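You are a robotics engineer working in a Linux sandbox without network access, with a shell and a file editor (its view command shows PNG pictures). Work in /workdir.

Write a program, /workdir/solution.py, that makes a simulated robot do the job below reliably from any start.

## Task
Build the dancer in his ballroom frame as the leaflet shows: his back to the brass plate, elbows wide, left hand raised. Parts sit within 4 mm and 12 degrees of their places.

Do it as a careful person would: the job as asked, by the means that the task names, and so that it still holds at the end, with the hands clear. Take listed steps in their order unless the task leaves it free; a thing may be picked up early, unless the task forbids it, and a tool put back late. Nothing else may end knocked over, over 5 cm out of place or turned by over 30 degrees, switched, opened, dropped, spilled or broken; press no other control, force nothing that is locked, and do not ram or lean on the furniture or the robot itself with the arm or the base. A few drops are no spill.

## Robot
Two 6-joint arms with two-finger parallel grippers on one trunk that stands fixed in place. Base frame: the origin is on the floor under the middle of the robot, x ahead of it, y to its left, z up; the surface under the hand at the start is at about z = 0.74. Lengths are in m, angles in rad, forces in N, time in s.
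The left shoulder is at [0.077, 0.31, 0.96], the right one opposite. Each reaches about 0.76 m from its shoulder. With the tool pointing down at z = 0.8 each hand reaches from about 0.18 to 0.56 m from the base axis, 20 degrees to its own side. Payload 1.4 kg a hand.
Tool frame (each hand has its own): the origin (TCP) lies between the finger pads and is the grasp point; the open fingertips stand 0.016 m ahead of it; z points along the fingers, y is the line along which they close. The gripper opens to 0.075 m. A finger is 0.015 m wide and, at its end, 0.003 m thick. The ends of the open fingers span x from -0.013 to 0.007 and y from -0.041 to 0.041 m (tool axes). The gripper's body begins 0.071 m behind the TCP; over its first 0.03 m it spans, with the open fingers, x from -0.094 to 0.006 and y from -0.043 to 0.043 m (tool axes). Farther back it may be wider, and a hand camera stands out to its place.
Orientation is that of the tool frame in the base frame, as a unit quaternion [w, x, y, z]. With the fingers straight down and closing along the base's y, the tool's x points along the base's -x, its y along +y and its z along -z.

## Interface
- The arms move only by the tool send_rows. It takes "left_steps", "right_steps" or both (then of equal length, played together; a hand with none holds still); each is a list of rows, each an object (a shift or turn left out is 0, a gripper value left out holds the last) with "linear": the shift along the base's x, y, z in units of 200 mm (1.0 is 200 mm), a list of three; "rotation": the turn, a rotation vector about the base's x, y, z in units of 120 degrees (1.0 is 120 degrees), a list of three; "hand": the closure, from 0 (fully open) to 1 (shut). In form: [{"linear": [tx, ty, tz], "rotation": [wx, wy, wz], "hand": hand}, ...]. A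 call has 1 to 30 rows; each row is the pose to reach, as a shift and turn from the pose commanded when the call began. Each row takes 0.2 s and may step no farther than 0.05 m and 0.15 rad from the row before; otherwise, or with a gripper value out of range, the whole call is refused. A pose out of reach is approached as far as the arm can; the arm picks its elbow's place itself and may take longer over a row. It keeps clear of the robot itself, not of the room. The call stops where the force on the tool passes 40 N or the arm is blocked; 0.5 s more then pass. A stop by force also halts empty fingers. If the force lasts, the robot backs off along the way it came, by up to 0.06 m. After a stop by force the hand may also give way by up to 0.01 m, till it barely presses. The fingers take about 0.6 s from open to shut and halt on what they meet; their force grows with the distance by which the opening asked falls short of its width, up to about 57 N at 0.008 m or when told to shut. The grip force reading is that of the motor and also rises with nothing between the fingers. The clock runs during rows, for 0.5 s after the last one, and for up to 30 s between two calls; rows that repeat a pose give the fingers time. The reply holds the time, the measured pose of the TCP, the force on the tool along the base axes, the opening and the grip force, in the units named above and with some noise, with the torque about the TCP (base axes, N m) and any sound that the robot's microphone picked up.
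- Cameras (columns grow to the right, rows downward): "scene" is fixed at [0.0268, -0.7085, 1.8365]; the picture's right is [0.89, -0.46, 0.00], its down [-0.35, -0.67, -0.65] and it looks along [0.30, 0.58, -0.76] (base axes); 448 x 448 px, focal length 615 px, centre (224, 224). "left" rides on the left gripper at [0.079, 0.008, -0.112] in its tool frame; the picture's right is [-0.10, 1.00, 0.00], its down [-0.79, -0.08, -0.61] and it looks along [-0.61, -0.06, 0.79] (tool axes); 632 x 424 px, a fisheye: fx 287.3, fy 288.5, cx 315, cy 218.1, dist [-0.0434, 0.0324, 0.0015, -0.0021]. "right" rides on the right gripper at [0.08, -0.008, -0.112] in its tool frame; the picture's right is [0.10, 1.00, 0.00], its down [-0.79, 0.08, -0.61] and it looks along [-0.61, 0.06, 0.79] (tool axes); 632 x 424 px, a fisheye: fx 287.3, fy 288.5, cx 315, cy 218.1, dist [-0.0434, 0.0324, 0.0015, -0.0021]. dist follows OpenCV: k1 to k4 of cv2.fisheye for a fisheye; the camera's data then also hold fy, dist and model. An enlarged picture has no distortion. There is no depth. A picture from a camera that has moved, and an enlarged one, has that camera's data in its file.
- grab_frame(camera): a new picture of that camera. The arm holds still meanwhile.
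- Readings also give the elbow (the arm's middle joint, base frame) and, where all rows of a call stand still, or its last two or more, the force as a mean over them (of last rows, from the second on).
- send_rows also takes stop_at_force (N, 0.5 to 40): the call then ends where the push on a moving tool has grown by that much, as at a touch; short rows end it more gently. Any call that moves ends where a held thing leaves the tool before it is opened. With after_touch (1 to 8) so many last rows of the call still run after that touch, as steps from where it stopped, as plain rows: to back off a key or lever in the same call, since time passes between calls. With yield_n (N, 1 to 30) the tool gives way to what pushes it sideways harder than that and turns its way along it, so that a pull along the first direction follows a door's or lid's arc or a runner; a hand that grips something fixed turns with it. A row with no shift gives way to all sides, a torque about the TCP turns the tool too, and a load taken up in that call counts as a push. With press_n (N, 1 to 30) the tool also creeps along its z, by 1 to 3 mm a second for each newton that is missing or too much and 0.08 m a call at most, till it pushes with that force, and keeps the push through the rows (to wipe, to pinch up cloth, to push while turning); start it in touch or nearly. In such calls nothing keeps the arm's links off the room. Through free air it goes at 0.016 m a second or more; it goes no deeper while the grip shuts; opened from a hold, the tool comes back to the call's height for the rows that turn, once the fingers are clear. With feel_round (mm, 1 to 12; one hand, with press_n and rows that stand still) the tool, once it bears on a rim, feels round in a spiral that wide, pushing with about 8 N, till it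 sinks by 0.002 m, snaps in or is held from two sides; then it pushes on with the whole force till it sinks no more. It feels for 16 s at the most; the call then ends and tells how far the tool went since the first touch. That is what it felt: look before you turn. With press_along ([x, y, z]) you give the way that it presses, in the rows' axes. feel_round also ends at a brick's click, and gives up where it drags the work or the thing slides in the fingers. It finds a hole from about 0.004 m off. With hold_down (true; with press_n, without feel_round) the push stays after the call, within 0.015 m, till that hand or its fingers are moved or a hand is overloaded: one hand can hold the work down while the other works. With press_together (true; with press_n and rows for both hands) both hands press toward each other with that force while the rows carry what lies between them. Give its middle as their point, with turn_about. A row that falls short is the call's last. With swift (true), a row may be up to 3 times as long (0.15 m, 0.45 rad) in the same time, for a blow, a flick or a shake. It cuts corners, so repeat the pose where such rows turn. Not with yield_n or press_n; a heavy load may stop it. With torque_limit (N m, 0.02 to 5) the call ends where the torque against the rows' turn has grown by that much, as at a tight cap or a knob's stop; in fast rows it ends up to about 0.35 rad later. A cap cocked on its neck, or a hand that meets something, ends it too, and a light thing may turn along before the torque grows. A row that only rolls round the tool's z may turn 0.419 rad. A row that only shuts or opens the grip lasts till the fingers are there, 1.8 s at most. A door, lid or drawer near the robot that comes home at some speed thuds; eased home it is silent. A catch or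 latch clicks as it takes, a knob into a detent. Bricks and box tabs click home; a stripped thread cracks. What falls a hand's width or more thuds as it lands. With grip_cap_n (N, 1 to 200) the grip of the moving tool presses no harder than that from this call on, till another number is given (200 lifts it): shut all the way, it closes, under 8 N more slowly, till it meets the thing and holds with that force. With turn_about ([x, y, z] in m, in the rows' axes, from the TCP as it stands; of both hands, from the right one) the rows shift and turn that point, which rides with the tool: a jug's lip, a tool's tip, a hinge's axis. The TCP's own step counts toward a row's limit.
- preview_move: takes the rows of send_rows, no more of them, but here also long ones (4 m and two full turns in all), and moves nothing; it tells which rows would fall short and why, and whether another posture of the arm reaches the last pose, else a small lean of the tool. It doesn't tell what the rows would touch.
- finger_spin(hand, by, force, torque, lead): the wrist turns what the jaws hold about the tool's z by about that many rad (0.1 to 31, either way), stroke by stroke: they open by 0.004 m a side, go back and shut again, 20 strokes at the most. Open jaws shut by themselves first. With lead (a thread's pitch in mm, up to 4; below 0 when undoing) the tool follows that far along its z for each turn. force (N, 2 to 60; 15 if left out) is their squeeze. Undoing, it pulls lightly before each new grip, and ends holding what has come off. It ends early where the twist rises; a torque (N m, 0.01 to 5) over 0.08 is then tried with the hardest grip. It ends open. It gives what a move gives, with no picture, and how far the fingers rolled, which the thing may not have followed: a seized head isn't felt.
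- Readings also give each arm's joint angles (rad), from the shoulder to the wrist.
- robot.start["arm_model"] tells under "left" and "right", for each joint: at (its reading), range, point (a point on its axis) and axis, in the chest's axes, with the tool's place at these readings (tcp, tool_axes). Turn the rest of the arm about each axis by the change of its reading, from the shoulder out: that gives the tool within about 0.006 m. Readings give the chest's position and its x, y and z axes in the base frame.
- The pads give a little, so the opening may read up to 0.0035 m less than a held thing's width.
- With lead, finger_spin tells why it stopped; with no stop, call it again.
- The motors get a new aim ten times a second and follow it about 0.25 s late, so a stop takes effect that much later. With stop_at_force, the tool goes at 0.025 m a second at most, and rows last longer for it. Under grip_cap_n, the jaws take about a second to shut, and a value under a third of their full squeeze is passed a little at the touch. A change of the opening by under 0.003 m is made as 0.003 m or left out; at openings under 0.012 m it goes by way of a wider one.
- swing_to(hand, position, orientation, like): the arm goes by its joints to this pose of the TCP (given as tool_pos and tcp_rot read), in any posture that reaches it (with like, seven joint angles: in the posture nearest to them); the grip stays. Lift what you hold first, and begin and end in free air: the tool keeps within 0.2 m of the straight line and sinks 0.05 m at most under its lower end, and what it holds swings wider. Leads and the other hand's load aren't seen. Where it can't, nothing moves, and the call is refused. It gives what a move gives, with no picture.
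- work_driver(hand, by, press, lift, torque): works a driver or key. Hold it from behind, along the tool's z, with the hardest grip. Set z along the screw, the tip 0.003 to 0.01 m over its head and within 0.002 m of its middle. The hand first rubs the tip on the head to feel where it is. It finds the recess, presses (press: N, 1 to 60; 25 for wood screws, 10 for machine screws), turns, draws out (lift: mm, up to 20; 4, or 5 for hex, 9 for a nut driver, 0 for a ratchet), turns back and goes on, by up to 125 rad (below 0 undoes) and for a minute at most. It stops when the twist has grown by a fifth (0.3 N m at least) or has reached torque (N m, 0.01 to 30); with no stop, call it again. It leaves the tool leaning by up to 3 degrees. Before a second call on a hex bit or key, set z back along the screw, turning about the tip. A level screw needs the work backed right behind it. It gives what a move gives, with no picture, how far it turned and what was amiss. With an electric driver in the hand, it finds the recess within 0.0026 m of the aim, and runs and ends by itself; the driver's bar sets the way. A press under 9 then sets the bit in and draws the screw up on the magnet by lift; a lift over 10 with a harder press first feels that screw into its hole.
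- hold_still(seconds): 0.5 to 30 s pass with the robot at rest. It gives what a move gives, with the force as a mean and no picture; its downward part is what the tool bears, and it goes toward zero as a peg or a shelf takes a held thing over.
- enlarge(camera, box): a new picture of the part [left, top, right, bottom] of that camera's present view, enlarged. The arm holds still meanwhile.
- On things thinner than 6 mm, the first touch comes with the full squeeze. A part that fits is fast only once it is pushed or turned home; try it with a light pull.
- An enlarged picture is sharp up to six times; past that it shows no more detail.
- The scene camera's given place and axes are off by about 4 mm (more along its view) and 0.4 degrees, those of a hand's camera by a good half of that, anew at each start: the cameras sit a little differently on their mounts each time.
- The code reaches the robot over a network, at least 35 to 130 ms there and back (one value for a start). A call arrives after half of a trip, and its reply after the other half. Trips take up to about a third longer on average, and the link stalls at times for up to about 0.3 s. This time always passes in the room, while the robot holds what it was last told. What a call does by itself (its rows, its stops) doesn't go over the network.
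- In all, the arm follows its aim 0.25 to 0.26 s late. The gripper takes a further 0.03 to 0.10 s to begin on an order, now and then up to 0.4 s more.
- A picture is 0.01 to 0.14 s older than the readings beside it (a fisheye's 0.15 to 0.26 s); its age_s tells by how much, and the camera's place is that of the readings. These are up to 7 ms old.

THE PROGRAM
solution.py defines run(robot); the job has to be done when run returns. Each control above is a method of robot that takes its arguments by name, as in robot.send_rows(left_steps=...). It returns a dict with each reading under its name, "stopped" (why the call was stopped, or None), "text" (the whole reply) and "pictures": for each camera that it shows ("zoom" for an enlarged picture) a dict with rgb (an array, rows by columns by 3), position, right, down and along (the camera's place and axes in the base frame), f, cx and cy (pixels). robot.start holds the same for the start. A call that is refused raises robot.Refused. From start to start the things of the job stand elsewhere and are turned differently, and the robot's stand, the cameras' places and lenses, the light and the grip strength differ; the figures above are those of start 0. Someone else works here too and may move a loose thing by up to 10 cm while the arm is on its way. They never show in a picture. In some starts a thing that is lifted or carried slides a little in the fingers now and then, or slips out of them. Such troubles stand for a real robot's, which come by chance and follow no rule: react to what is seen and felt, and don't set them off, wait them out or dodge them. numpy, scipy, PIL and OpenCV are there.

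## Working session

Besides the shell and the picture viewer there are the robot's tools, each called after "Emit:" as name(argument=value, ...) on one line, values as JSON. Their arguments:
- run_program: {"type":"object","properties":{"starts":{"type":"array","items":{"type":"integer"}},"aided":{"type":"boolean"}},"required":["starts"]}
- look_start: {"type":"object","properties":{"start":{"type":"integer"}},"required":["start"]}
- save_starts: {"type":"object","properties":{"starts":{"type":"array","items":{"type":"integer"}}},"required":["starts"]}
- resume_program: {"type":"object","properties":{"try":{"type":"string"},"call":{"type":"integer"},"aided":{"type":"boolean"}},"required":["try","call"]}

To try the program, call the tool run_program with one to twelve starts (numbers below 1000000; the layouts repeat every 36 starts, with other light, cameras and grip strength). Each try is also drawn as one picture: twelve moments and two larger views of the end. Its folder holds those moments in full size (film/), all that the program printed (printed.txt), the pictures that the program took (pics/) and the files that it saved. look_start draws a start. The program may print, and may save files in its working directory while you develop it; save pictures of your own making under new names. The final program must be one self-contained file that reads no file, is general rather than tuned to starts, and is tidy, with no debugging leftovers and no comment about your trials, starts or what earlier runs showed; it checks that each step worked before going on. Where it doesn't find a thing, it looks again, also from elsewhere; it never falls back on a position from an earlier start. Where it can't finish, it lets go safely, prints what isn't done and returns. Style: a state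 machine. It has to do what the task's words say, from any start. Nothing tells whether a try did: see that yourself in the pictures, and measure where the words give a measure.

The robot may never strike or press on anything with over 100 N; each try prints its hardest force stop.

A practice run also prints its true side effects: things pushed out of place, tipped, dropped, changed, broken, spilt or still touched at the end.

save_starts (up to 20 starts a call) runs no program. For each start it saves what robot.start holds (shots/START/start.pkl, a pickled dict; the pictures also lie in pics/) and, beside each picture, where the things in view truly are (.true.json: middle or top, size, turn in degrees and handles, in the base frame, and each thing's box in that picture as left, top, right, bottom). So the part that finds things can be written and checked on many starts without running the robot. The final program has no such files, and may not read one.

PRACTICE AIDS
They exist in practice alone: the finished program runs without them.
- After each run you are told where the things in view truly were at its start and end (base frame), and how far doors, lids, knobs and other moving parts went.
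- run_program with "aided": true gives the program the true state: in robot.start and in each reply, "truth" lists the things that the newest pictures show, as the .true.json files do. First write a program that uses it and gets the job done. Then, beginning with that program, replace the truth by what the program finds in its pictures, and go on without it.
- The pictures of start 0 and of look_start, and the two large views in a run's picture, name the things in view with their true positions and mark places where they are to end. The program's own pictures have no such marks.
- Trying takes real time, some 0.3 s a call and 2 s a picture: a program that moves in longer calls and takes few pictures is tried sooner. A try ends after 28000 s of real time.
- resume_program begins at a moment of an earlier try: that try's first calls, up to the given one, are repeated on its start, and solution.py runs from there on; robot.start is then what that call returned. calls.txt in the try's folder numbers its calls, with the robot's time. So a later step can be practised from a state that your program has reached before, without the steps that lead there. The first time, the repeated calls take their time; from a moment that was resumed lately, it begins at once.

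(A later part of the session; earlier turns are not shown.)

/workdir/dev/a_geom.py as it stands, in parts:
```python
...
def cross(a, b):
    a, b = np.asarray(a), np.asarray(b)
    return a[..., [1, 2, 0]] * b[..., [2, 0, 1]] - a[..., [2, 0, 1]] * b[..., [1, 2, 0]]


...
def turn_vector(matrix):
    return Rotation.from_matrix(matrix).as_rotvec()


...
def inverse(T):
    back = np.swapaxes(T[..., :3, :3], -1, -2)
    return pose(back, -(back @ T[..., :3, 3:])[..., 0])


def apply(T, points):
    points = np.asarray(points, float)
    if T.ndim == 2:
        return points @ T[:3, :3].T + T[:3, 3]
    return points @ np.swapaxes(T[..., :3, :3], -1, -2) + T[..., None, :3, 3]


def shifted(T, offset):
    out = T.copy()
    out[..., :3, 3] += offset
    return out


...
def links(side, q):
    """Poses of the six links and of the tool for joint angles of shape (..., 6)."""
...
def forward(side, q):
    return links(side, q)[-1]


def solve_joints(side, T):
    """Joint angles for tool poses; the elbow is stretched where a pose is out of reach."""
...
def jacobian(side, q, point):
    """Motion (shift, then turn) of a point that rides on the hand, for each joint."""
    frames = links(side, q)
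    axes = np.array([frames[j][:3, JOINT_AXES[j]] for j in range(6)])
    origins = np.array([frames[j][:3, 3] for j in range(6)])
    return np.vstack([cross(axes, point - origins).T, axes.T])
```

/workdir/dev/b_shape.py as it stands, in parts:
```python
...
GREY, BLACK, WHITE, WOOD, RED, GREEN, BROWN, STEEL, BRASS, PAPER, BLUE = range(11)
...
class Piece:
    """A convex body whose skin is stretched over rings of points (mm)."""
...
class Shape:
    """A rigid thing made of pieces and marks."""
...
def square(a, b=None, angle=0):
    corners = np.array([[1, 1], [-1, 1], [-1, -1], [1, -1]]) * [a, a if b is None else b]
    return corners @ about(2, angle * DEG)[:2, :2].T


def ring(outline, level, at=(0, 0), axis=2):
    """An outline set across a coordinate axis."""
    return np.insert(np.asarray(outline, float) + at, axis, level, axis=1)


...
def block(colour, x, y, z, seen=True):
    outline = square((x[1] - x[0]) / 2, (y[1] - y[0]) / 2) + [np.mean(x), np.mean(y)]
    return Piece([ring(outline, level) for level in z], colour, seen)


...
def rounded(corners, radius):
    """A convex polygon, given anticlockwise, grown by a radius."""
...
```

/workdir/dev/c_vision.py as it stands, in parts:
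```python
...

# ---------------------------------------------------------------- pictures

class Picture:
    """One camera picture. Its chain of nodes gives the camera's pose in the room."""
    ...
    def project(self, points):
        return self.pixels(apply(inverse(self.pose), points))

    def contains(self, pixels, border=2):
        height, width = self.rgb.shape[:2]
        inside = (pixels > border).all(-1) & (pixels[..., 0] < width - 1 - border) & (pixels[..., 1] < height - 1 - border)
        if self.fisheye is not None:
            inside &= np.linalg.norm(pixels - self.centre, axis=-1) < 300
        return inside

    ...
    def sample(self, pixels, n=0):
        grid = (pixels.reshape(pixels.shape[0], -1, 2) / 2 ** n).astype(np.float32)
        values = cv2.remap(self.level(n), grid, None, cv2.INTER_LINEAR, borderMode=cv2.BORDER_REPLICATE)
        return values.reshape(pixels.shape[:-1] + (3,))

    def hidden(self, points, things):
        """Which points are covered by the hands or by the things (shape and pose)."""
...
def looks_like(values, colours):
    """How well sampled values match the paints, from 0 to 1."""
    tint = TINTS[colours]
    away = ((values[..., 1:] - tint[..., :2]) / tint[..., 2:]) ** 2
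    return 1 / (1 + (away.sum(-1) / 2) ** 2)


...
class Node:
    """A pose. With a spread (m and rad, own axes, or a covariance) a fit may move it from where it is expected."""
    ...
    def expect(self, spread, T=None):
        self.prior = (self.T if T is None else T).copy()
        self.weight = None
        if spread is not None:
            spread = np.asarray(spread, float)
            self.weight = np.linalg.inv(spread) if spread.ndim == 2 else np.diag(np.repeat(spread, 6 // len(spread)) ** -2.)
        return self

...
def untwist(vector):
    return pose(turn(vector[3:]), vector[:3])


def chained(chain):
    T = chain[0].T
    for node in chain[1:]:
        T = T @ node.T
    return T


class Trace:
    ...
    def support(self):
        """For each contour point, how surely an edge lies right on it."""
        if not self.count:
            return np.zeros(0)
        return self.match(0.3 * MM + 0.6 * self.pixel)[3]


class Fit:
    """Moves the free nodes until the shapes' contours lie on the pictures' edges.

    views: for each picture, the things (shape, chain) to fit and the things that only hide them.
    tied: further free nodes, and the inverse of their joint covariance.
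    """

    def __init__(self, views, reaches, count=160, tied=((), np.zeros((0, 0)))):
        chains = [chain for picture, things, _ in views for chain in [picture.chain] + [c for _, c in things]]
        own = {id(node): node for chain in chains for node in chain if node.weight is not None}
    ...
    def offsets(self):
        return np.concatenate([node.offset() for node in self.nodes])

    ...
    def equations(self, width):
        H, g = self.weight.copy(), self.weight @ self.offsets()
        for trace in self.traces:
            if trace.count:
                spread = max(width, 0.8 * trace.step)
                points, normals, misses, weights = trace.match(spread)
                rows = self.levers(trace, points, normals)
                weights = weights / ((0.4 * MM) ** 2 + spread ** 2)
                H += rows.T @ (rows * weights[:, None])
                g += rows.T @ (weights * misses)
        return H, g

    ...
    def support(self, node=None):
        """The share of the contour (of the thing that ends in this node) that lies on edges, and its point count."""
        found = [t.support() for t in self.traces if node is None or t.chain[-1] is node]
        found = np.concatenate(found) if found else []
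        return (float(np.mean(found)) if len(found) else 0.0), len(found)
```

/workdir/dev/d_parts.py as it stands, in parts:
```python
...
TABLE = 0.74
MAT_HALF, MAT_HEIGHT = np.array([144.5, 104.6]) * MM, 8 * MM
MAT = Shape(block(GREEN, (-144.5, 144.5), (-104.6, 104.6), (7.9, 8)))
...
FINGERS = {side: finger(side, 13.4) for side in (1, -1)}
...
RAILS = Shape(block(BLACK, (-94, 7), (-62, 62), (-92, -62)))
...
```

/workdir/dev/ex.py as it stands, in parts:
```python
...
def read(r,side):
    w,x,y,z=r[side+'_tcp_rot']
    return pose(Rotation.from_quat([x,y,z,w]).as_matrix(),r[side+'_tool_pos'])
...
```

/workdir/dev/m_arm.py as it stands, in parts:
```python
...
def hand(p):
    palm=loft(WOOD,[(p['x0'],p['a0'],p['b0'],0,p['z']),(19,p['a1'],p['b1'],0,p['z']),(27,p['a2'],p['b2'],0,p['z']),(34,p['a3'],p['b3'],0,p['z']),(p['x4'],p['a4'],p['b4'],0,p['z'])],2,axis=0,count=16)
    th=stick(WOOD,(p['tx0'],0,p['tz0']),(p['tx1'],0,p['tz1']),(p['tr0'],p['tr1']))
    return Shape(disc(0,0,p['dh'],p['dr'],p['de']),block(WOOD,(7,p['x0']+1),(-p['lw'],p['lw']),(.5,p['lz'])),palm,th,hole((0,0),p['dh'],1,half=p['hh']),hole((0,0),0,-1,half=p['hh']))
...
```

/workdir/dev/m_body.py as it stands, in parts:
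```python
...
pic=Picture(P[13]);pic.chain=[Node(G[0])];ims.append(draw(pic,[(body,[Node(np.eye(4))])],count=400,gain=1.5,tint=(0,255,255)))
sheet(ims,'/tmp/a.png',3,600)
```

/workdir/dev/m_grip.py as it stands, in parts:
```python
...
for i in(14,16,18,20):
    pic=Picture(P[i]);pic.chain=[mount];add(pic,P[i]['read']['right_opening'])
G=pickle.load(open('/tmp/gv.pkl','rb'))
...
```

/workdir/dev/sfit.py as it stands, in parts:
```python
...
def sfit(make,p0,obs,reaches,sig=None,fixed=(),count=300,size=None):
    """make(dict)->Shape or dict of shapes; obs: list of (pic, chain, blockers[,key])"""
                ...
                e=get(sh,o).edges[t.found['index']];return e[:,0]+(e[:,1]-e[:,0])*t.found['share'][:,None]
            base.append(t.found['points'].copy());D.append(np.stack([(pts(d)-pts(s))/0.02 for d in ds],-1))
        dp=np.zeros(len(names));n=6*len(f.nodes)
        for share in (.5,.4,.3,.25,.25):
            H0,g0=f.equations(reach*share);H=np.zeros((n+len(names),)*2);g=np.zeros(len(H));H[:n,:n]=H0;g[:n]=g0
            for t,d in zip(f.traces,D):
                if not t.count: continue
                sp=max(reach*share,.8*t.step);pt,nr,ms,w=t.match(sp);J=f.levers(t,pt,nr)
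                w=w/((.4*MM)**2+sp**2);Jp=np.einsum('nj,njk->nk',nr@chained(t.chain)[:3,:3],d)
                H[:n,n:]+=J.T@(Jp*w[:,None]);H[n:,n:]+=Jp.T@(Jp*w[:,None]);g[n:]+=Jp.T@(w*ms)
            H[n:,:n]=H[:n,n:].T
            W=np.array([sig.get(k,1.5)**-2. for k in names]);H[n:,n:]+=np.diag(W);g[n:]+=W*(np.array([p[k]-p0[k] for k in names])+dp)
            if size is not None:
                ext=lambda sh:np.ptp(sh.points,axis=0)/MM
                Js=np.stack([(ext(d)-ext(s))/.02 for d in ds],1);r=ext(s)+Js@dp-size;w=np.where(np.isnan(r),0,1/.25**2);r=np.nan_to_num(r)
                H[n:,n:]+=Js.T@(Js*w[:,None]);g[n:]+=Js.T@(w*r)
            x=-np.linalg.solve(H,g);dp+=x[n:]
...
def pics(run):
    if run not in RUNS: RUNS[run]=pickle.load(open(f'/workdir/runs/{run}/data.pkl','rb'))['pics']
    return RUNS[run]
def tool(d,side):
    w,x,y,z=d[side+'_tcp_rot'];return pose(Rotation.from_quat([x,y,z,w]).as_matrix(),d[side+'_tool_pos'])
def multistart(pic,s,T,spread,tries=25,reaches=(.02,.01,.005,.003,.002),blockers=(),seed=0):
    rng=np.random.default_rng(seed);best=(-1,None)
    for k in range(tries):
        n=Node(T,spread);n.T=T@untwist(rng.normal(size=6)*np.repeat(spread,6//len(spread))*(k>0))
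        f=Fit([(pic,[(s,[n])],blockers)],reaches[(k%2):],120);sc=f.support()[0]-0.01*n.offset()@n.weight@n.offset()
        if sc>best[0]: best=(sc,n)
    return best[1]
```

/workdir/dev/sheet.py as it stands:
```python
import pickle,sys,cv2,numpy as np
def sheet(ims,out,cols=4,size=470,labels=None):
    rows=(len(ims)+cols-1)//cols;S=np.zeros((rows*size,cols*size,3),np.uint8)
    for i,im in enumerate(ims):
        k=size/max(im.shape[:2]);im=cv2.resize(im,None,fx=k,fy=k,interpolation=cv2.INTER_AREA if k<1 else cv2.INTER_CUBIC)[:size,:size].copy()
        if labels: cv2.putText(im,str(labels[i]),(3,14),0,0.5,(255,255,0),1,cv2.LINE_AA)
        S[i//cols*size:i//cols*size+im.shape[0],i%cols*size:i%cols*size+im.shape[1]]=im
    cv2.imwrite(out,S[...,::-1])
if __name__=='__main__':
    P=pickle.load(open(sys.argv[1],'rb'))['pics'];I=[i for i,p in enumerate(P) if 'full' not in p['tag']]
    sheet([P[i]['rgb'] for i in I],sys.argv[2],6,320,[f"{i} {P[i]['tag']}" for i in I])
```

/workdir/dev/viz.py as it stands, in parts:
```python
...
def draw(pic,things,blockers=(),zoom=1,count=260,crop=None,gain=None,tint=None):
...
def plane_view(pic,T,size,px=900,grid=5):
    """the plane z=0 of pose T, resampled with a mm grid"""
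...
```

```bash
cd /workdir/dev; cat > e_belief.py <<'E'
from d_parts import *


# ---------------------------------------------------------------- what the robot believes

class Estimate(Node):
    """A pose whose uncertainty the belief keeps."""

    def sensitivity(self):
        return np.eye(6)

    def correct(self, change):
        self.T = self.T @ untwist(change)


class Hand(Estimate):
    """Where a tool truly is. It differs from the reading by an offset and a sag in each joint,
    by a fixed twist, and by a small twist that holds only near the present posture."""
    SPREAD = np.array([.012, .02, .02, .045, .045, .045] + [.06] * 5 + [.004] * 6 + [.001] * 3 + [.004] * 3)
    LOCAL = slice(17, 23)

    def __init__(self, side):
        super().__init__(np.eye(4))
        self.side, self.errors, self.q = side, np.zeros(23), np.zeros(6)

    def loads(self, q):
        """The lever (m) with which the weight of the arm bends each joint after the first."""
        frames = links(self.side, q)
        weight_at = apply(frames[6], [-0.04, 0, -0.12])
        return np.array([-cross(weight_at - frames[j][:3, 3], EZ) @ frames[j][:3, JOINT_AXES[j]] for j in range(1, 6)])

    def bend(self, q):
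        return self.errors[:6] + np.append(0, self.errors[6:11] * self.loads(q))

    def tip(self):
        return untwist(self.errors[11:17] + self.errors[self.LOCAL])

    def true(self, q):
        return forward(self.side, q + self.bend(q)) @ self.tip()

    def joints(self, T, near=None):
        """The joint readings at which the tool truly has these poses."""
        q = solve_joints(self.side, T @ inverse(self.tip()))
        near = q if q.ndim == 1 else self.q if near is None else near
        return q - self.bend(near - self.bend(near))

    def sensitivity(self):
        by_joint = np.kron(np.eye(2), self.T[:3, :3].T) @ jacobian(self.side, self.q + self.bend(self.q), self.T[:3, 3])
        return np.hstack([by_joint, by_joint[:, 1:] * self.loads(self.q), np.eye(6), np.eye(6)])

    def correct(self, change):
        self.errors += change
        self.T = self.true(self.q)


class Thing(Estimate):
    """A rigid thing, posed in the room or on a carrier: the plinth or a hand."""

    def __init__(self, kind, shape, T, carrier=None):
        super().__init__(T)
        self.kind, self.shape, self.carrier = kind, shape, carrier

    @property
    def chain(self):
        return [self] if self.carrier is None else [self.carrier, self]

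    @property
    def pose(self):
        return chained(self.chain)

    @property
    def middle(self):
        return apply(self.pose, self.shape.middle)

    def hand_to(self, carrier):
        self.T, self.carrier = self.pose if carrier is None else inverse(carrier.T) @ self.pose, carrier

    def scatter(self, shift, lift, tilt, yaw):
        """The covariance, in own axes, of a play that is given in the room's axes about the thing's middle."""
        back = self.pose[:3, :3].T
        carry = np.block([[back, cross(np.eye(3), self.shape.middle) @ back], [np.zeros((3, 3)), back]])
        return carry * np.square([shift, shift, lift, tilt, tilt, yaw]) @ carry.T


class Belief:
    """A Kalman filter over both hands, both camera mounts and all things."""

    def __init__(self):
        self.slots, self.P = {}, np.zeros((0, 0))

    def restart(self, estimate, covariance):
        """Makes an estimate independent of all others."""
        if estimate not in self.slots:
            self.slots[estimate] = slice(len(self.P), len(self.P) + len(covariance))
            self.P = block_diag(self.P, covariance)
        s = self.slots[estimate]
        self.P[s] = self.P[:, s] = 0
        self.P[s, s] = covariance

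    def loosen(self, estimate, covariance):
        s = self.slots[estimate]
        self.P[s, s] += covariance

    def forget(self, estimate):
        s = self.slots.pop(estimate)
        size = s.stop - s.start
        self.P = np.delete(np.delete(self.P, s, 0), s, 1)
        self.slots = {e: t if t.start < s.start else slice(t.start - size, t.stop - size) for e, t in self.slots.items()}

    def moved(self, hand, q):
        """Takes a new joint reading; the farther the arm went, the less of its local error stays."""
        keep = np.exp(-np.abs(q - hand.q).max() / 1.2)
        s = np.arange(len(self.P))[self.slots[hand]][Hand.LOCAL]
        self.P[s] *= keep
        self.P[:, s] *= keep
        self.P[s, s] += (1 - keep ** 2) * Hand.SPREAD[Hand.LOCAL] ** 2
        hand.errors[Hand.LOCAL] *= keep
        hand.q = q
        hand.T = hand.true(q)

    def relate(self, views):
        """The estimates that the views depend on, and how their poses follow the filter's state."""
        chains = [chain for picture, things, _ in views for chain in [picture.chain] + [c for _, c in things]]
        nodes = list(dict.fromkeys(node for chain in chains for node in chain if node in self.slots))
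        A = np.zeros((6 * len(nodes), len(self.P)))
        for k, node in enumerate(nodes):
            A[6 * k:6 * k + 6, self.slots[node]] = node.sensitivity()
            node.expect(None)
        return nodes, A

    def propose(self, views, reach, count=160, nudges=()):
        """Fits the views. The fit has to be accepted or rejected before anything else is done."""
        nodes, A = self.relate(views)
        weight = np.linalg.inv(A @ self.P @ A.T + np.eye(len(A)) * 1e-10)
        for node, T in nudges:
            node.T = T
        fit = Fit(views, ladder(reach), count, (nodes, weight))
        fit.tied, fit.A = nodes, A
        return fit

    def reject(self, fit):
        for node in fit.tied:
            node.T = node.prior

    def accept(self, fit):
        n = len(fit.A)
        gain = self.P @ fit.A.T @ fit.weight[:n, :n]
        change = gain @ fit.offsets()[:n]
        self.P -= gain @ (np.linalg.inv(fit.weight[:n, :n]) - np.linalg.inv(fit.H)[:n, :n]) @ gain.T
        self.P = (self.P + self.P.T) / 2
        self.reject(fit)
        for estimate, s in self.slots.items():
            estimate.correct(change[s])
E
python3 - <<'E'
import re
s=open('/workdir/dev/c_vision.py').read()
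s=s.replace('''class Fit:
    """Moves''','''def ladder(reach, finest=1.3 * MM):
    """Search distances from coarse to fine."""
    return np.geomspace(reach, finest, max(int(np.log2(reach / finest) + 1.7), 2))


class Fit:
    """Moves''')
s=s.replace("weights = weights / ((0.4 * MM) ** 2 + spread ** 2)","weights = weights * min(1, 30 / trace.count) / ((0.35 * MM) ** 2 + spread ** 2)")
open('/workdir/dev/c_vision.py','w').write(s)
E
cat > t4.py <<'E'
from viz import *
from e_belief import *
import time
def tool(d,side):
    w,x,y,z=d[side+'_tcp_rot'];return pose(Rotation.from_quat([x,y,z,w]).as_matrix(),d[side+'_tool_pos'])
def ground_view(pic,low,size,cell,z):
    x,y=np.meshgrid(*[np.arange(0,s,cell)+l for l,s in zip(low,size)],indexing='ij');P=np.stack([x,y,0*x+z],-1)
    uv=pic.project(P);ok=pic.contains(uv)
    ok[ok]=~pic.hidden(P[ok],[])
    return pic.sample(uv),ok,P
res={}
ims=[]
for S in range(18):
    st=pickle.load(open(f'/workdir/shots/{S}/start.pkl','rb'));B=Belief();pics={};mats={};fing={}
    t0=time.time()
    for h in('left','right'):
        H=Hand(h);B.restart(H,np.diag(Hand.SPREAD**2));T=tool(st,h);B.moved(H,solve_joints(h,T))
        m=Estimate(np.eye(4));B.restart(m,np.diag(np.repeat([.002,.003],3)**2))
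        p=Picture(st['pictures'][h]);p.chain=[H,Node(inverse(T)@p.read),m]
        fing[h]=[(FINGERS[s],[H,Node(pose(position=(0,s*st[h+'_opening']/2,0)))]) for s in(1,-1)]
        p.blockers=[(RAILS,[H])];pics[h]=p
        f=B.propose([(p,fing[h],[])],.004);B.accept(f);p.blockers+=fing[h]
        cell=.006;v,ok,P=ground_view(p,(.1,-.4 if h=='right' else .1),(.7,.65),cell,.748)
        g=np.where(ok,looks_like(v,GREEN)-.4,0).astype(np.float32)
        sc=cv2.boxFilter(g,-1,tuple((2*MAT_HALF[::-1]/cell).astype(int)),borderType=cv2.BORDER_CONSTANT);c=P.reshape(-1,3)[sc.argmax()]
        M=Thing('mat',MAT,pose(position=(c[0],c[1],TABLE)));B.restart(M,M.scatter(.05,.0002,.0002,.03));mats[h]=M
        f=B.propose([(p,[(MAT,[M])],[])],.03);s1=f.support();B.accept(f)
    f=B.propose([(pics[h],[(MAT,[M]) for M in mats.values()],[]) for h in pics],.04);s2=f.support();B.accept(f)
    f=B.propose([(pics[h],[(MAT,[M]) for M in mats.values()],[]) for h in pics],.005);s2=f.support();B.accept(f)
    print(S,np.round(s1,2),np.round(s2,2),[(np.round(M.T[:2,3]*1000),round(float(turn_vector(M.T[:3,:3])[2]/DEG),1)) for M in mats.values()],round(time.time()-t0,2))
    if S<6: ims+=[draw(pics[h],[(MAT,[M]) for M in mats.values()]) for h in pics]
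    res[S]=({h:(st['pictures'][h],pics[h].pose) for h in pics},{h:mats[h].T for h in mats})
cv2.imwrite('/tmp/a.png',np.vstack([np.hstack(ims[i*3:i*3+3]) for i in range(4)])[...,::-1]);pickle.dump(res,open('/tmp/mats.pkl','wb'))
E
python3 t4.py
```

```text
0 [  0.71 114.  ] [  0.69 490.  ] [(array([429., 438.]), 0.1), (array([431., -84.]), 0.1)] 0.26
1 [ 0.85 89.  ] [  0.79 355.  ] [(array([330., 388.]), -0.4), (array([ 312., -127.]), -1.6)] 0.25
2 [  0.72 112.  ] [  0.7 469. ] [(array([434., 436.]), -0.8), (array([427., -85.]), -0.8)] 0.28
3 [  0.79 121.  ] [  0.74 393.  ] [(array([331., 440.]), -0.2), (array([332., -69.]), 2.2)] 0.27
4 [  0.69 106.  ] [  0.67 472.  ] [(array([483., 436.]), -0.4), (array([483., -84.]), -0.0)] 0.28
5 [  0.74 115.  ] [  0.7 489. ] [(array([431., 439.]), -0.0), (array([432., -83.]), -0.1)] 0.28
6 [  0.77 104.  ] [  0.74 361.  ] [(array([334., 394.]), -0.5), (array([ 330., -126.]), -0.6)] 0.27
7 [  0.81 113.  ] [  0.71 420.  ] [(array([433., 343.]), -0.1), (array([ 426., -183.]), -0.7)] 0.29
8 [  0.8 113. ] [  0.71 483.  ] [(array([429., 439.]), -1.0), (array([421., -83.]), -1.0)] 0.31
9 [  0.75 117.  ] [  0.7 440. ] [(array([438., 337.]), -0.5), (array([ 434., -185.]), -0.8)] 0.29
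10 [ 0.8 98. ] [  0.74 370.  ] [(array([396., 342.]), -0.4), (array([ 392., -181.]), -0.3)] 0.26
11 [  0.83 107.  ] [  0.76 476.  ] [(array([480., 440.]), -0.6), (array([475., -81.]), -0.6)] 0.25
12 [  0.78 115.  ] [  0.74 459.  ] [(array([432., 443.]), 0.8), (array([435., -80.]), 0.9)] 0.26
13 [  0.73 111.  ] [  0.69 480.  ] [(array([504., 387.]), -0.3), (array([ 489., -136.]), -0.3)] 0.27
14 [  0.83 109.  ] [  0.76 417.  ] [(array([486., 390.]), -0.5), (array([ 482., -131.]), -0.6)] 0.25
15 [ 0.82 95.  ] [  0.74 414.  ] [(array([377., 437.]), 0.3), (array([380., -82.]), 0.2)] 0.25
16 [  0.74 105.  ] [  0.68 461.  ] [(array([481., 439.]), -0.8), (array([474., -84.]), -0.7)] 0.27
17 [ 0.8 96. ] [  0.73 390.  ] [(array([331., 437.]), 1.5), (array([346., -83.]), 1.6)] 0.25
```

```bash
cd /workdir/dev; cat > t5.py <<'E'
from viz import *
from d_parts import *
res=pickle.load(open('/tmp/mats.pkl','rb'));ims=[]
for S in range(18):
    st=pickle.load(open(f'/workdir/shots/{S}/start.pkl','rb'));p=Picture(st['pictures']['scene'])
    M=res[S][1];c=(M['left'][:3,3]+M['right'][:3,3])/2;c=np.round((c-[.43,.18,0])/.05)*.05+[.43,.18,0];c[2]=.74
    n=Node(pose(position=c),(.03,.03,.0001,.0001,.0001,.0001))
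    Fit([(p,[(MAT,[n,Node(pose(position=(0,s*.26,0)))]) for s in(1,-1)],[])],(.03,.015,.008,.005))
    print(S,n.T[:2,3]*1000)
    im=plane_view(p,shifted(n.T,[.15,0.05,0]),(900,1400),px=300,grid=100)
    cv2.putText(im,str(S),(5,20),0,.7,(255,255,0),2);ims.append(im)
cv2.imwrite('/tmp/a.png',np.vstack([np.hstack(ims[i*6:i*6+6]) for i in range(3)])[...,::-1])
E
python3 t5.py
```

```text
0 [436.61 184.96]
1 [316.34 120.76]
2 [440.21 154.8 ]
3 [335.79 173.54]
4 [476.52 175.9 ]
5 [434.08 182.73]
6 [345.43 140.64]
7 [426.    84.65]
8 [429.38 182.55]
9 [443.04  88.21]
10 [415.03  79.51]
11 [481.93 174.4 ]
12 [417.77 176.05]
13 [482.48 131.19]
14 [474.42 133.15]
15 [376.28 178.3 ]
16 [471.54 188.99]
17 [328.97 171.54]
```

View /tmp/a.png

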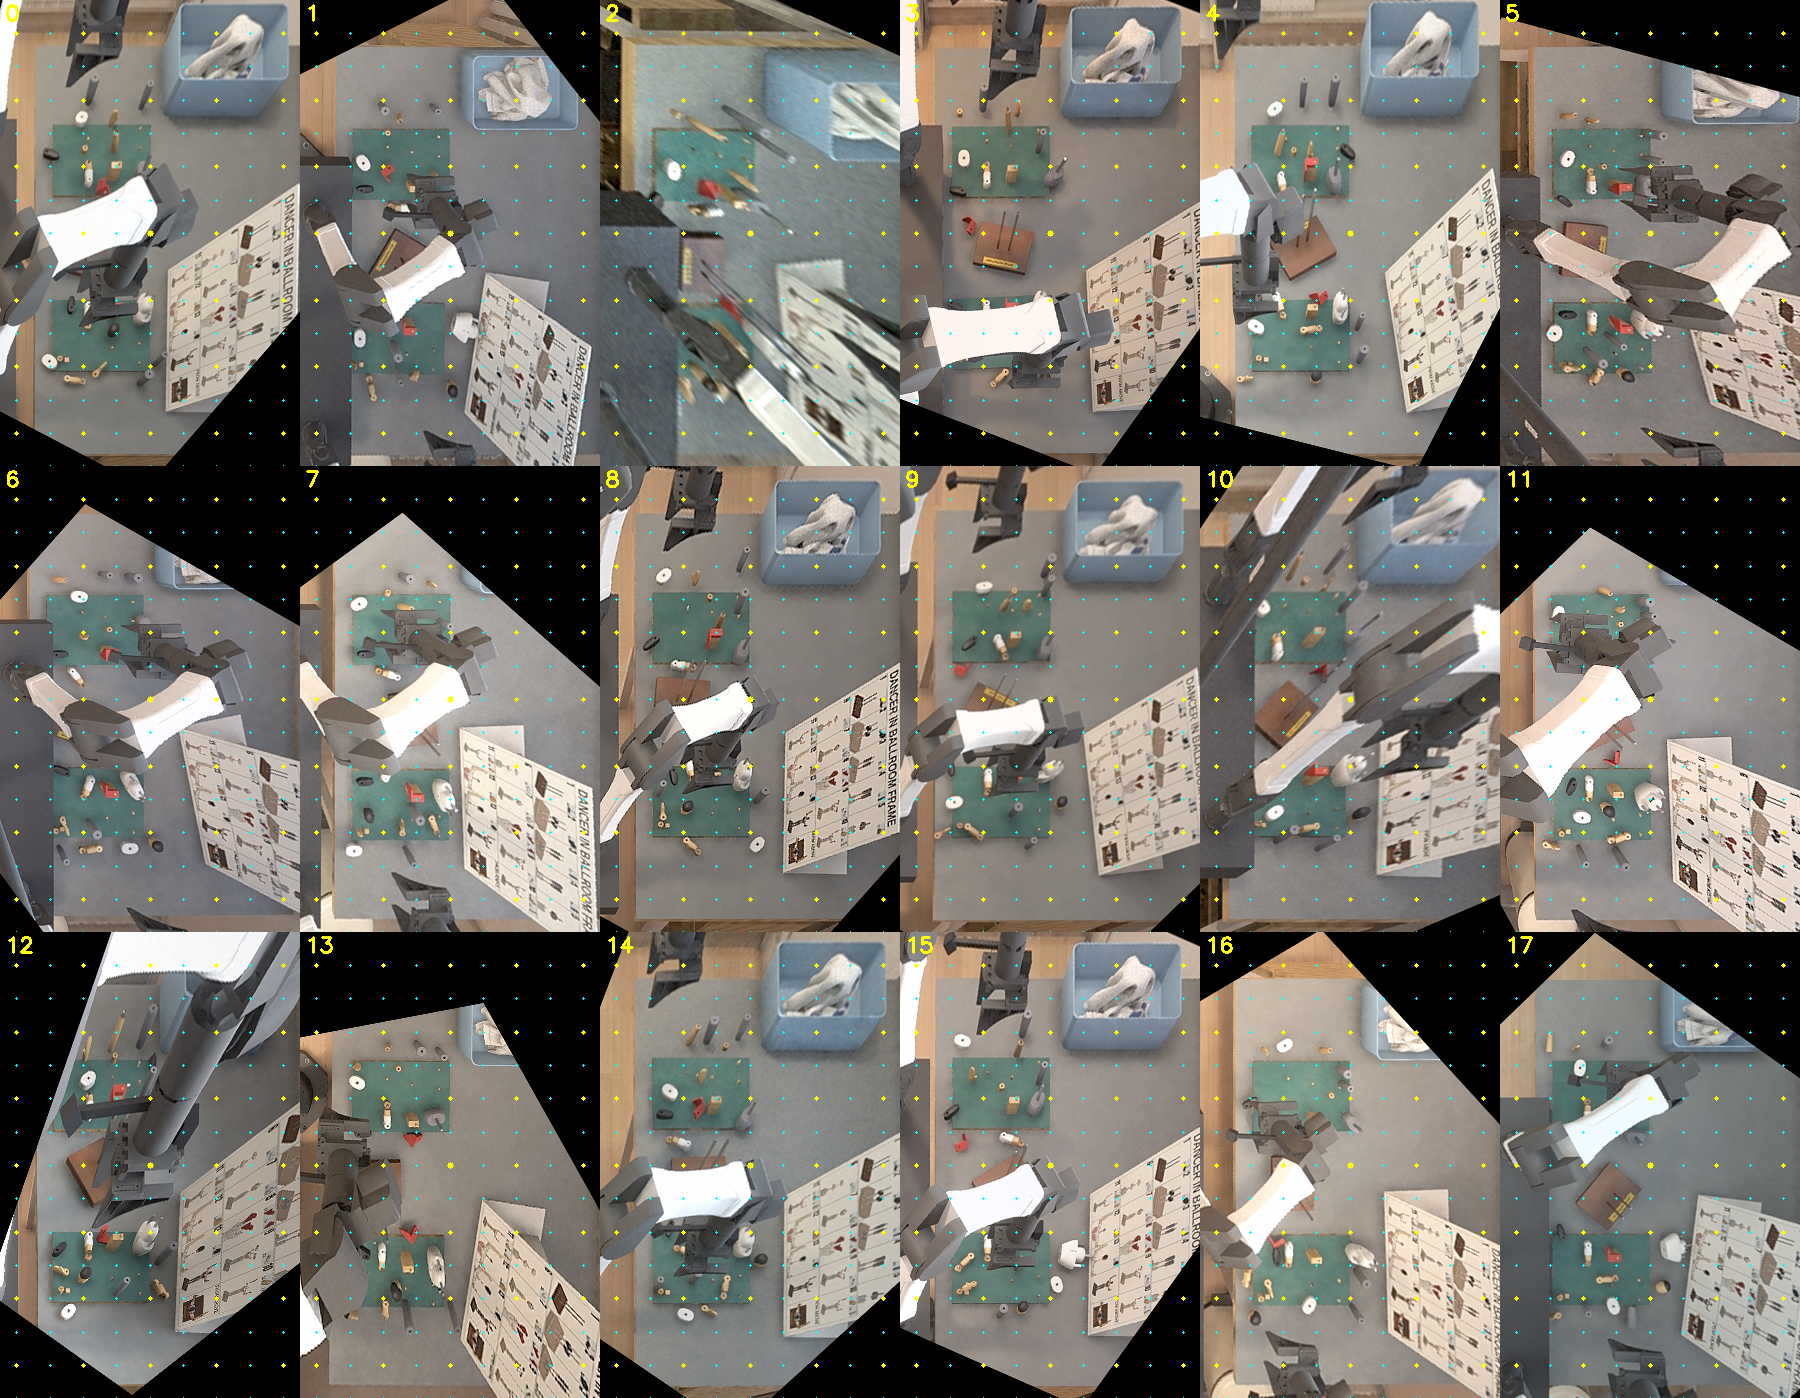

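```bash
cd /workdir/dev; cat > m_room.py <<'E'
from sfit import *
from d_parts import *
res=pickle.load(open('/tmp/mats.pkl','rb'))
def make(p):
    c,s=np.cos(p['lean']*DEG),np.sin(p['lean']*DEG);L=p['len']
    prof=np.array([(0,p['z']),(2,p['z']),(2+L*s,p['z']+L*c),(L*s,p['z']+L*c)])
    return dict(leaf=Shape(Piece([ring(prof,y,axis=1) for y in(-p['w'],p['w'])],PAPER)),
      basket=Shape(Piece([ring(rounded(square(p['ba']-15-i,p['bb']-15-i),15),z,(p['bx'],p['by'])) for z,i in((0,p['bi']),(p['bh'],0))],BLUE)),
      table=Shape(block(GREY,(p['t0'],p['t1']),(p['u0'],p['u1']),(-1,0))),
      beam=Shape(block(BLACK,(p['x0'],p['x1']),(-p['y1'],p['y1']),(p['z0'],p['z1']))))
p0=dict(lean=25,len=300,z=1,w=212,ba=160,bb=115,bx=350,by=505,bi=8,bh=100,t0=-192,t1=560,u0=-610,u1=610,x0=-150,x1=130,y1=420,z0=870,z1=920)
LX={0:200,1:250,3:250,4:215,5:215,6:240,7:185,8:250,9:290,10:230,11:205,13:250,14:250,15:270,16:260}
S0=make(p0);obs=[];V=[]
for S,lx in LX.items():
    st=pickle.load(open(f'/workdir/shots/{S}/start.pkl','rb'));p=Picture(st['pictures']['scene']);p.chain=[Node(p.read,(.004,.004,.008,.007,.007,.007))]
    M=res[S][1];c=(M['left'][:3,3]+M['right'][:3,3])/2;c=np.round((c-[.43,.18,0])/.05)*.05+[.43,.18,0];c[2]=.74
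    n=Node(pose(position=c));mats=[(MAT,[n,Node(pose(position=(0,s*.26,0)))]) for s in(1,-1)]
    Fit([(p,mats,[])],(.02,.015,.008,.005))
    keep=p.chain[0].weight;p.chain[0].weight=None
    l=multistart(p,S0['leaf'],shifted(n.T,[lx*MM,-.27,0]),(.015,.015,.0001,.0001,.0001,.04),12,(.03,.02,.01,.006));p.chain[0].weight=keep
    I=[Node(np.eye(4))]
    obs+=[(p,[l],[],'leaf'),(p,[n],[],'basket'),(p,[n],[],'table'),(p,I,[],'beam')]+[(p,m[1],[],'mat') for m in mats];V.append((p,l,n,I))
mk=lambda p:make(p)|dict(mat=MAT)
p=sfit(mk,p0,obs,(.04,.03,.03,.02,.02,.012,.008,.006),sig={k:30 for k in p0}|dict(z=2),count=100)
S1=make(p)
for p_,l,n,I in V: print(np.round((l.T[:2,3]-n.T[:2,3])*1000),round(turn_vector(l.T[:3,:3])[2]/DEG,1))
sheet([draw(p_,[(S1['leaf'],[l]),(S1['basket'],[n]),(S1['table'],[n]),(S1['beam'],I)],count=150) for p_,l,n,I in V[:12]],'/tmp/a.png',4,448)
E
python3 m_room.py
```

```text
lean=14.04(nan) len=290.28(30.0) z=-125.39(2.1) w=-729.49(11.9) ba=400.40(21.1) bb=-887.50(20.7) bx=277.63(21.0) by=799.04(22.7) bi=-371.22(4.5) bh=-648.01(33.4) t0=-94.01(1.6) t1=770.01(29.7) u0=1165.28(10.9) u1=387.52(nan) x0=-328.43(9.2) x1=-130.06(5.9) y1=499.50(19.8) z0=916.11(26.0) z1=652.02(12.4)
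support [0.0, 0.0, 0.0, 0.0, 0.11, 0.01, 0.0, 0.01, 0.0, 0.0, 0.18, 0.18, 0.0, 0.0, 0.0, None, 0.0, 0.04, 0.0, 0.0, 0.0, None, 0.06, 0.1, 0.0, 0.0, 0.0, 0.13, 0.7, 0.49, 0.0, 0.0, 0.0, 0.1, 0.2, 0.27, 0.08, 0.0, 0.0, 0.0, 0.45, 0.14, 0.08, 0.0, 0.0, 0.0, 0.07, 0.0, 0.0, 0.01, 0.0, 0.0, 0.0, 0.0, 0.01, 0.0, 0.16, 0.12, 0.0, 0.0, 0.01, 0.0, 0.0, None, 0.02, 0.05, 0.09, 0.0, 0.1, 0.21, 0.13, 0.13, 0.06, 0.01, 0.0, 0.0, 0.0, 0.13, 0.0, 0.0, 0.0, 0.0, 0.63, 0.32, 0.01, 0.0, 0.0, 0.0, 0.06, 0.08]
[ 200. -270.] -0.0
[ 250. -270.] -0.0
[ 250. -270.] 0.0
[-127.  262.] 0.0
[  46. -946.] -0.0
[ 240. -270.] 0.0
[ 248. -227.] 0.0
[ 250. -270.] 0.0
[  795. -1060.] -14.6
[ 452. -355.] -59.9
[ 188. -181.] 0.0
[ 337. -345.] -8.6
[ 282. -287.] -10.5
[ 896. -968.] -6.1
[ 350. -250.] 7.1/workdir/dev/sfit.py:35: RuntimeWarning: invalid value encountered in sqrt
  sd=np.sqrt(np.diag(np.linalg.inv(H))[n:])
```

View /tmp/a.png

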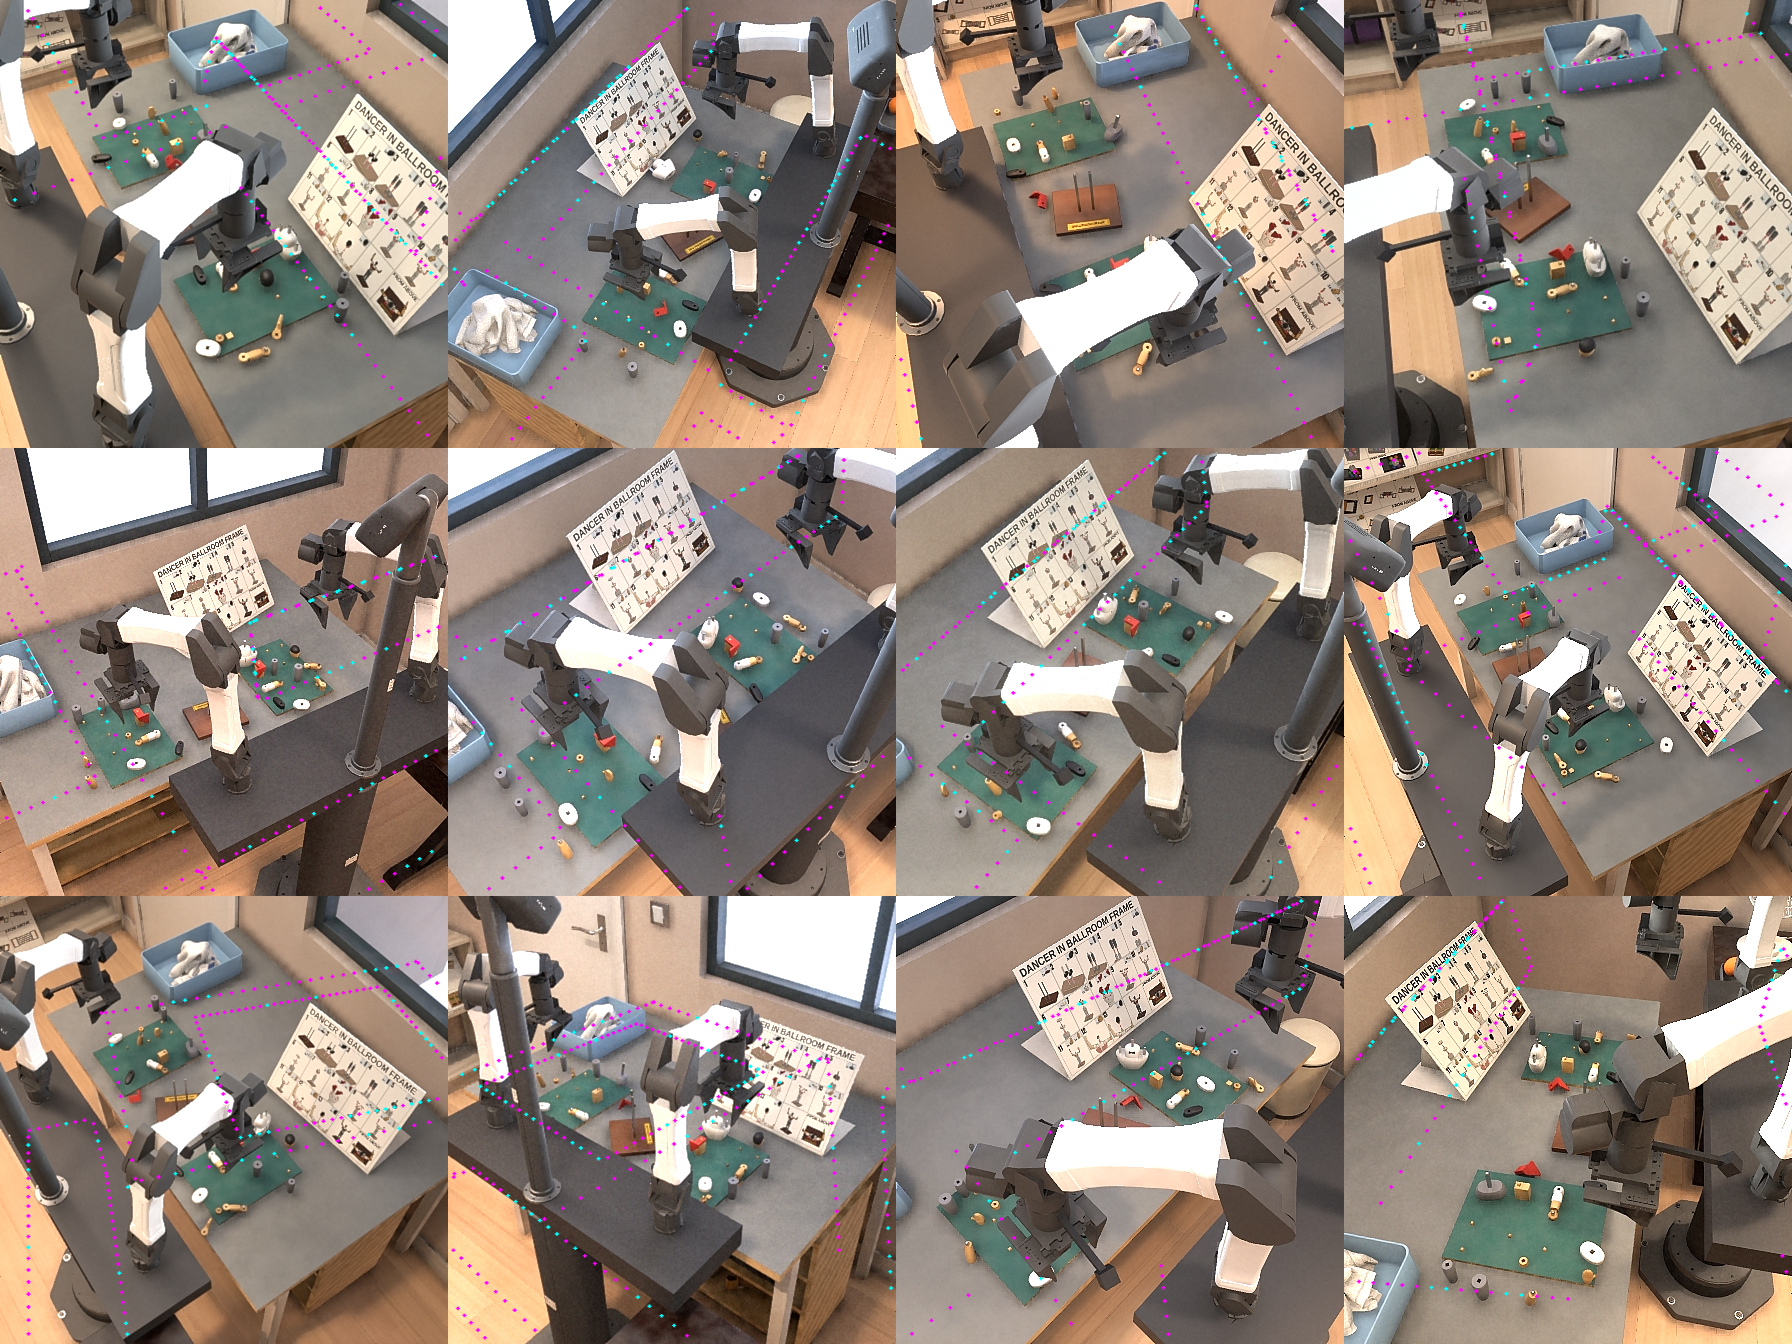

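```bash
cd /workdir/dev; sed -i 's|w=w/((.4\*MM)\*\*2+sp\*\*2)|w=w*min(1,30/t.count)/((.35*MM)**2+sp**2)|' sfit.py; python3 m_room.py
```

```text
lean=30.31(0.2) len=303.54(0.6) z=1.64(1.6) w=211.65(0.4) ba=148.95(0.3) bb=103.27(0.2) bx=332.13(0.3) by=499.30(0.3) bi=0.61(0.3) bh=87.09(0.4) t0=-195.19(0.2) t1=604.25(0.5) u0=-610.34(0.3) u1=609.54(0.5) x0=-80.18(0.3) x1=162.10(0.2) y1=433.19(0.3) z0=856.95(0.8) z1=857.21(0.4)
support [0.92, 0.83, 0.71, 0.69, 0.64, 0.69, 0.91, 0.83, 0.58, 0.8, 0.78, 0.44, 0.88, 0.77, 0.47, 0.69, 0.76, 0.17, 0.91, 0.81, 0.71, 0.66, 0.59, 0.76, 0.43, 0.77, 0.59, 0.83, 0.78, 0.61, 0.9, 0.79, 0.51, 0.84, 0.59, 0.46, 0.91, 0.8, 0.76, 0.78, 0.68, 0.71, 0.92, 0.86, 0.82, 0.79, 0.8, 0.68, 0.92, 0.82, 0.71, 0.81, 0.77, 0.67, 0.76, 0.73, 0.5, 0.81, 0.53, 0.4, 0.89, 0.5, 0.67, 0.69, 0.51, 0.67, 0.92, 0.8, 0.59, 0.64, 0.59, 0.48, 0.88, 0.84, 0.74, 0.8, 0.83, 0.73, 0.91, 0.84, 0.72, 0.72, 0.86, 0.65, 0.9, 0.73, 0.77, 0.77, 0.67, 0.65]
[ 198. -272.] -0.7
[ 224. -275.] -8.6
[ 265. -277.] 2.5
[ 282. -280.] 8.6
[ 233. -273.] 3.5
[ 293. -245.] 11.2
[ 184. -245.] 2.5
[ 251. -261.] -1.1
[ 269. -267.] 6.3
[ 247. -267.] -1.6
[ 205. -283.] 2.2
[ 228. -259.] -8.5
[ 248. -253.] -0.7
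[ 264. -247.] -0.9
[ 256. -241.] 1.9
```

View /tmp/a.png

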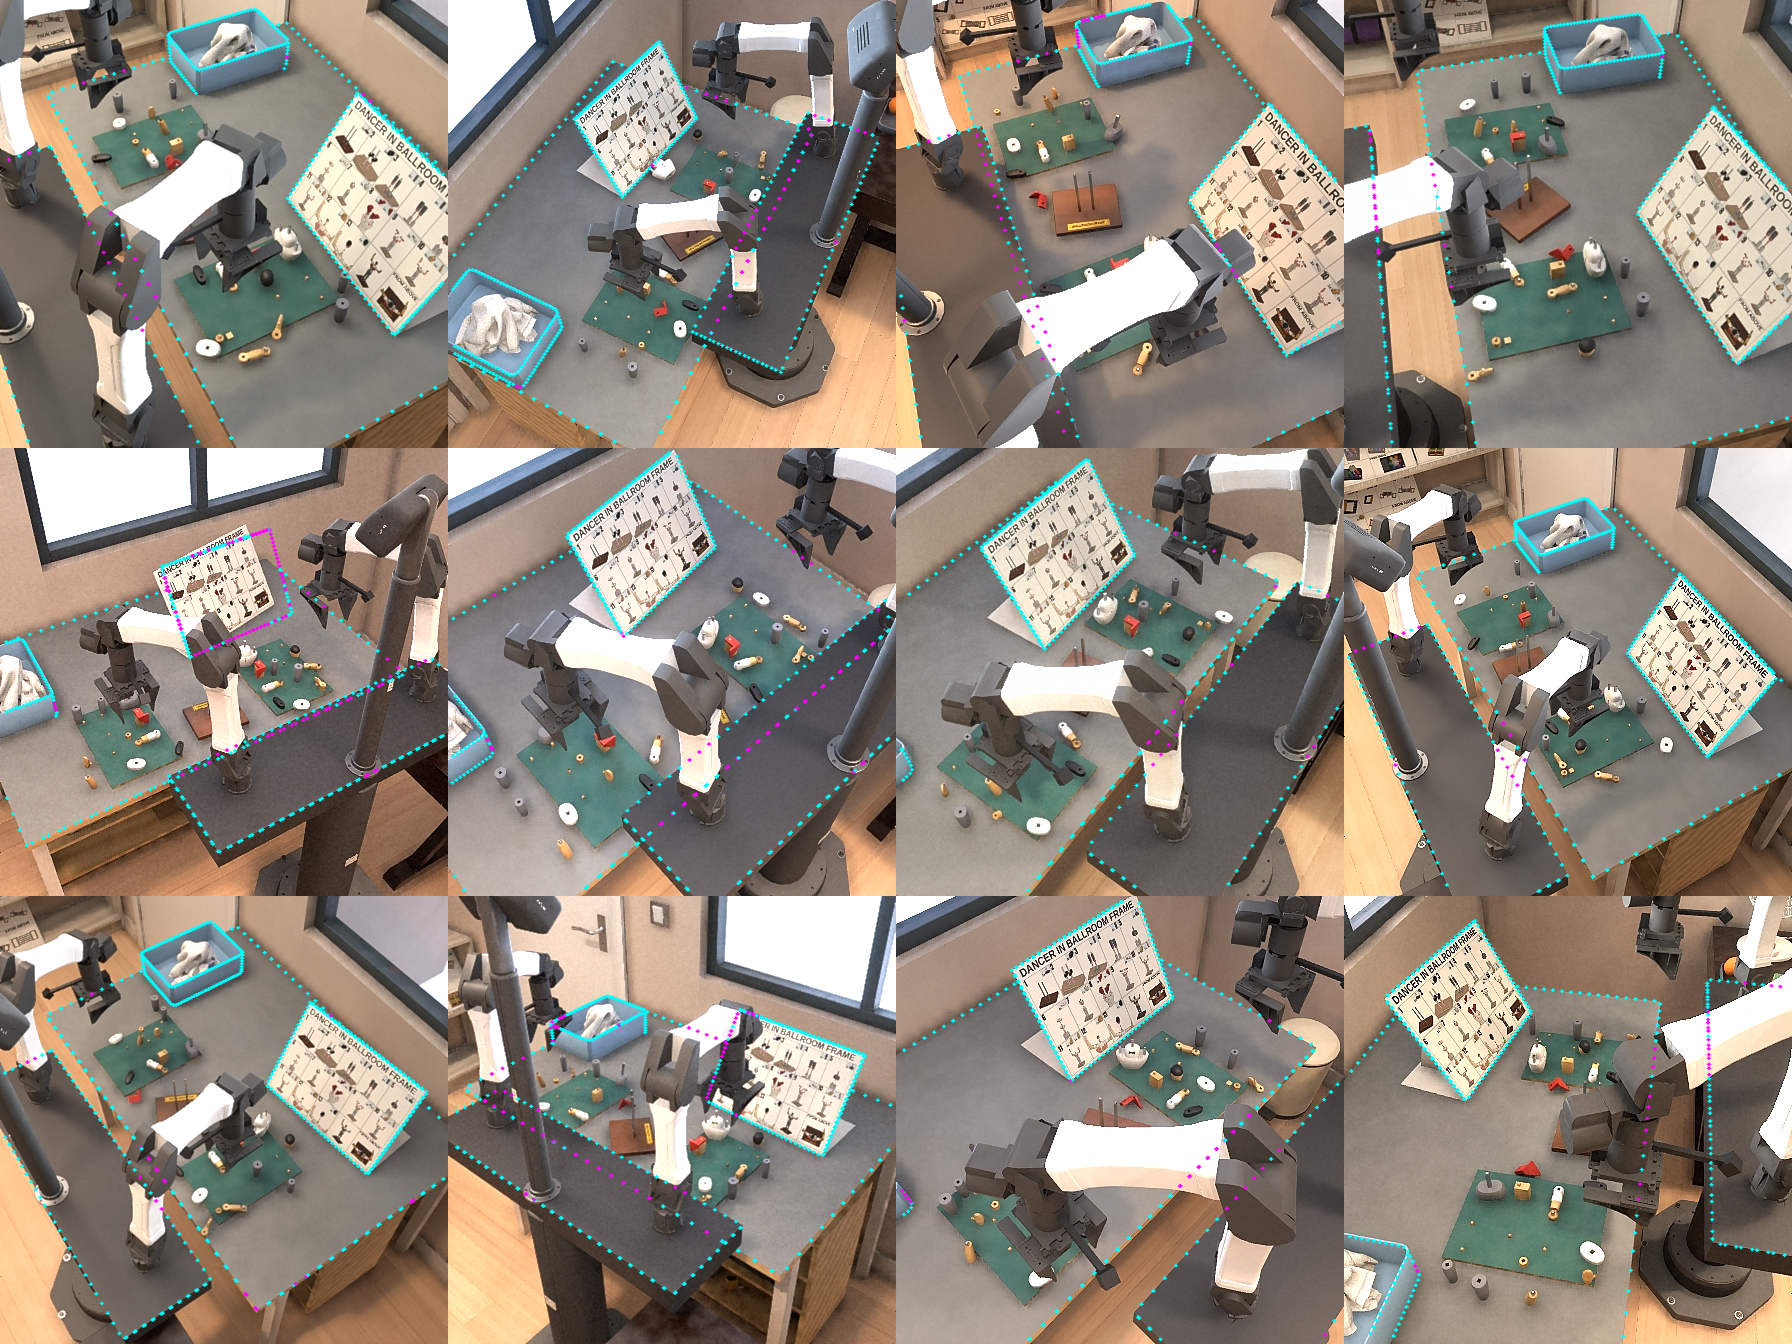

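```bash
cd /workdir/dev; sed -i 's/^p0=.*/p0=dict(lean=30.3,len=303.5,z=1,w=211.6,ba=149,bb=103,bx=332,by=499,bi=1,bh=87,t0=-195,t1=604,u0=-610,u1=610,x0=-100,x1=160,y1=435,z0=812,z1=862)/; s/p=sfit(mk,p0,obs,(.04,.03,.03,.02,.02,.012,.008,.006)/p=sfit(mk,p0,obs,(.02,.02,.02,.015,.012,.008,.006)/; s/^for p_,l,n,I in V: print.*//; s/for p_,l,n,I in V\[:12\]\],.*/for p_,l,n,I in [V[i] for i in (1,4,5,7,9,13)]],"\/tmp\/a.png",3,448)/' m_room.py; python3 m_room.py | head -1
```

```text
lean=30.27(0.2) len=303.67(0.6) z=1.41(1.6) w=211.72(0.4) ba=148.92(0.3) bb=103.29(0.2) bx=332.17(0.3) by=499.41(0.3) bi=0.62(0.3) bh=87.06(0.4) t0=-195.25(0.2) t1=604.37(0.5) u0=-610.24(0.3) u1=609.68(0.5) x0=-79.48(0.3) x1=161.88(0.2) y1=433.09(0.3) z0=795.01(0.9) z1=857.36(0.5)
```

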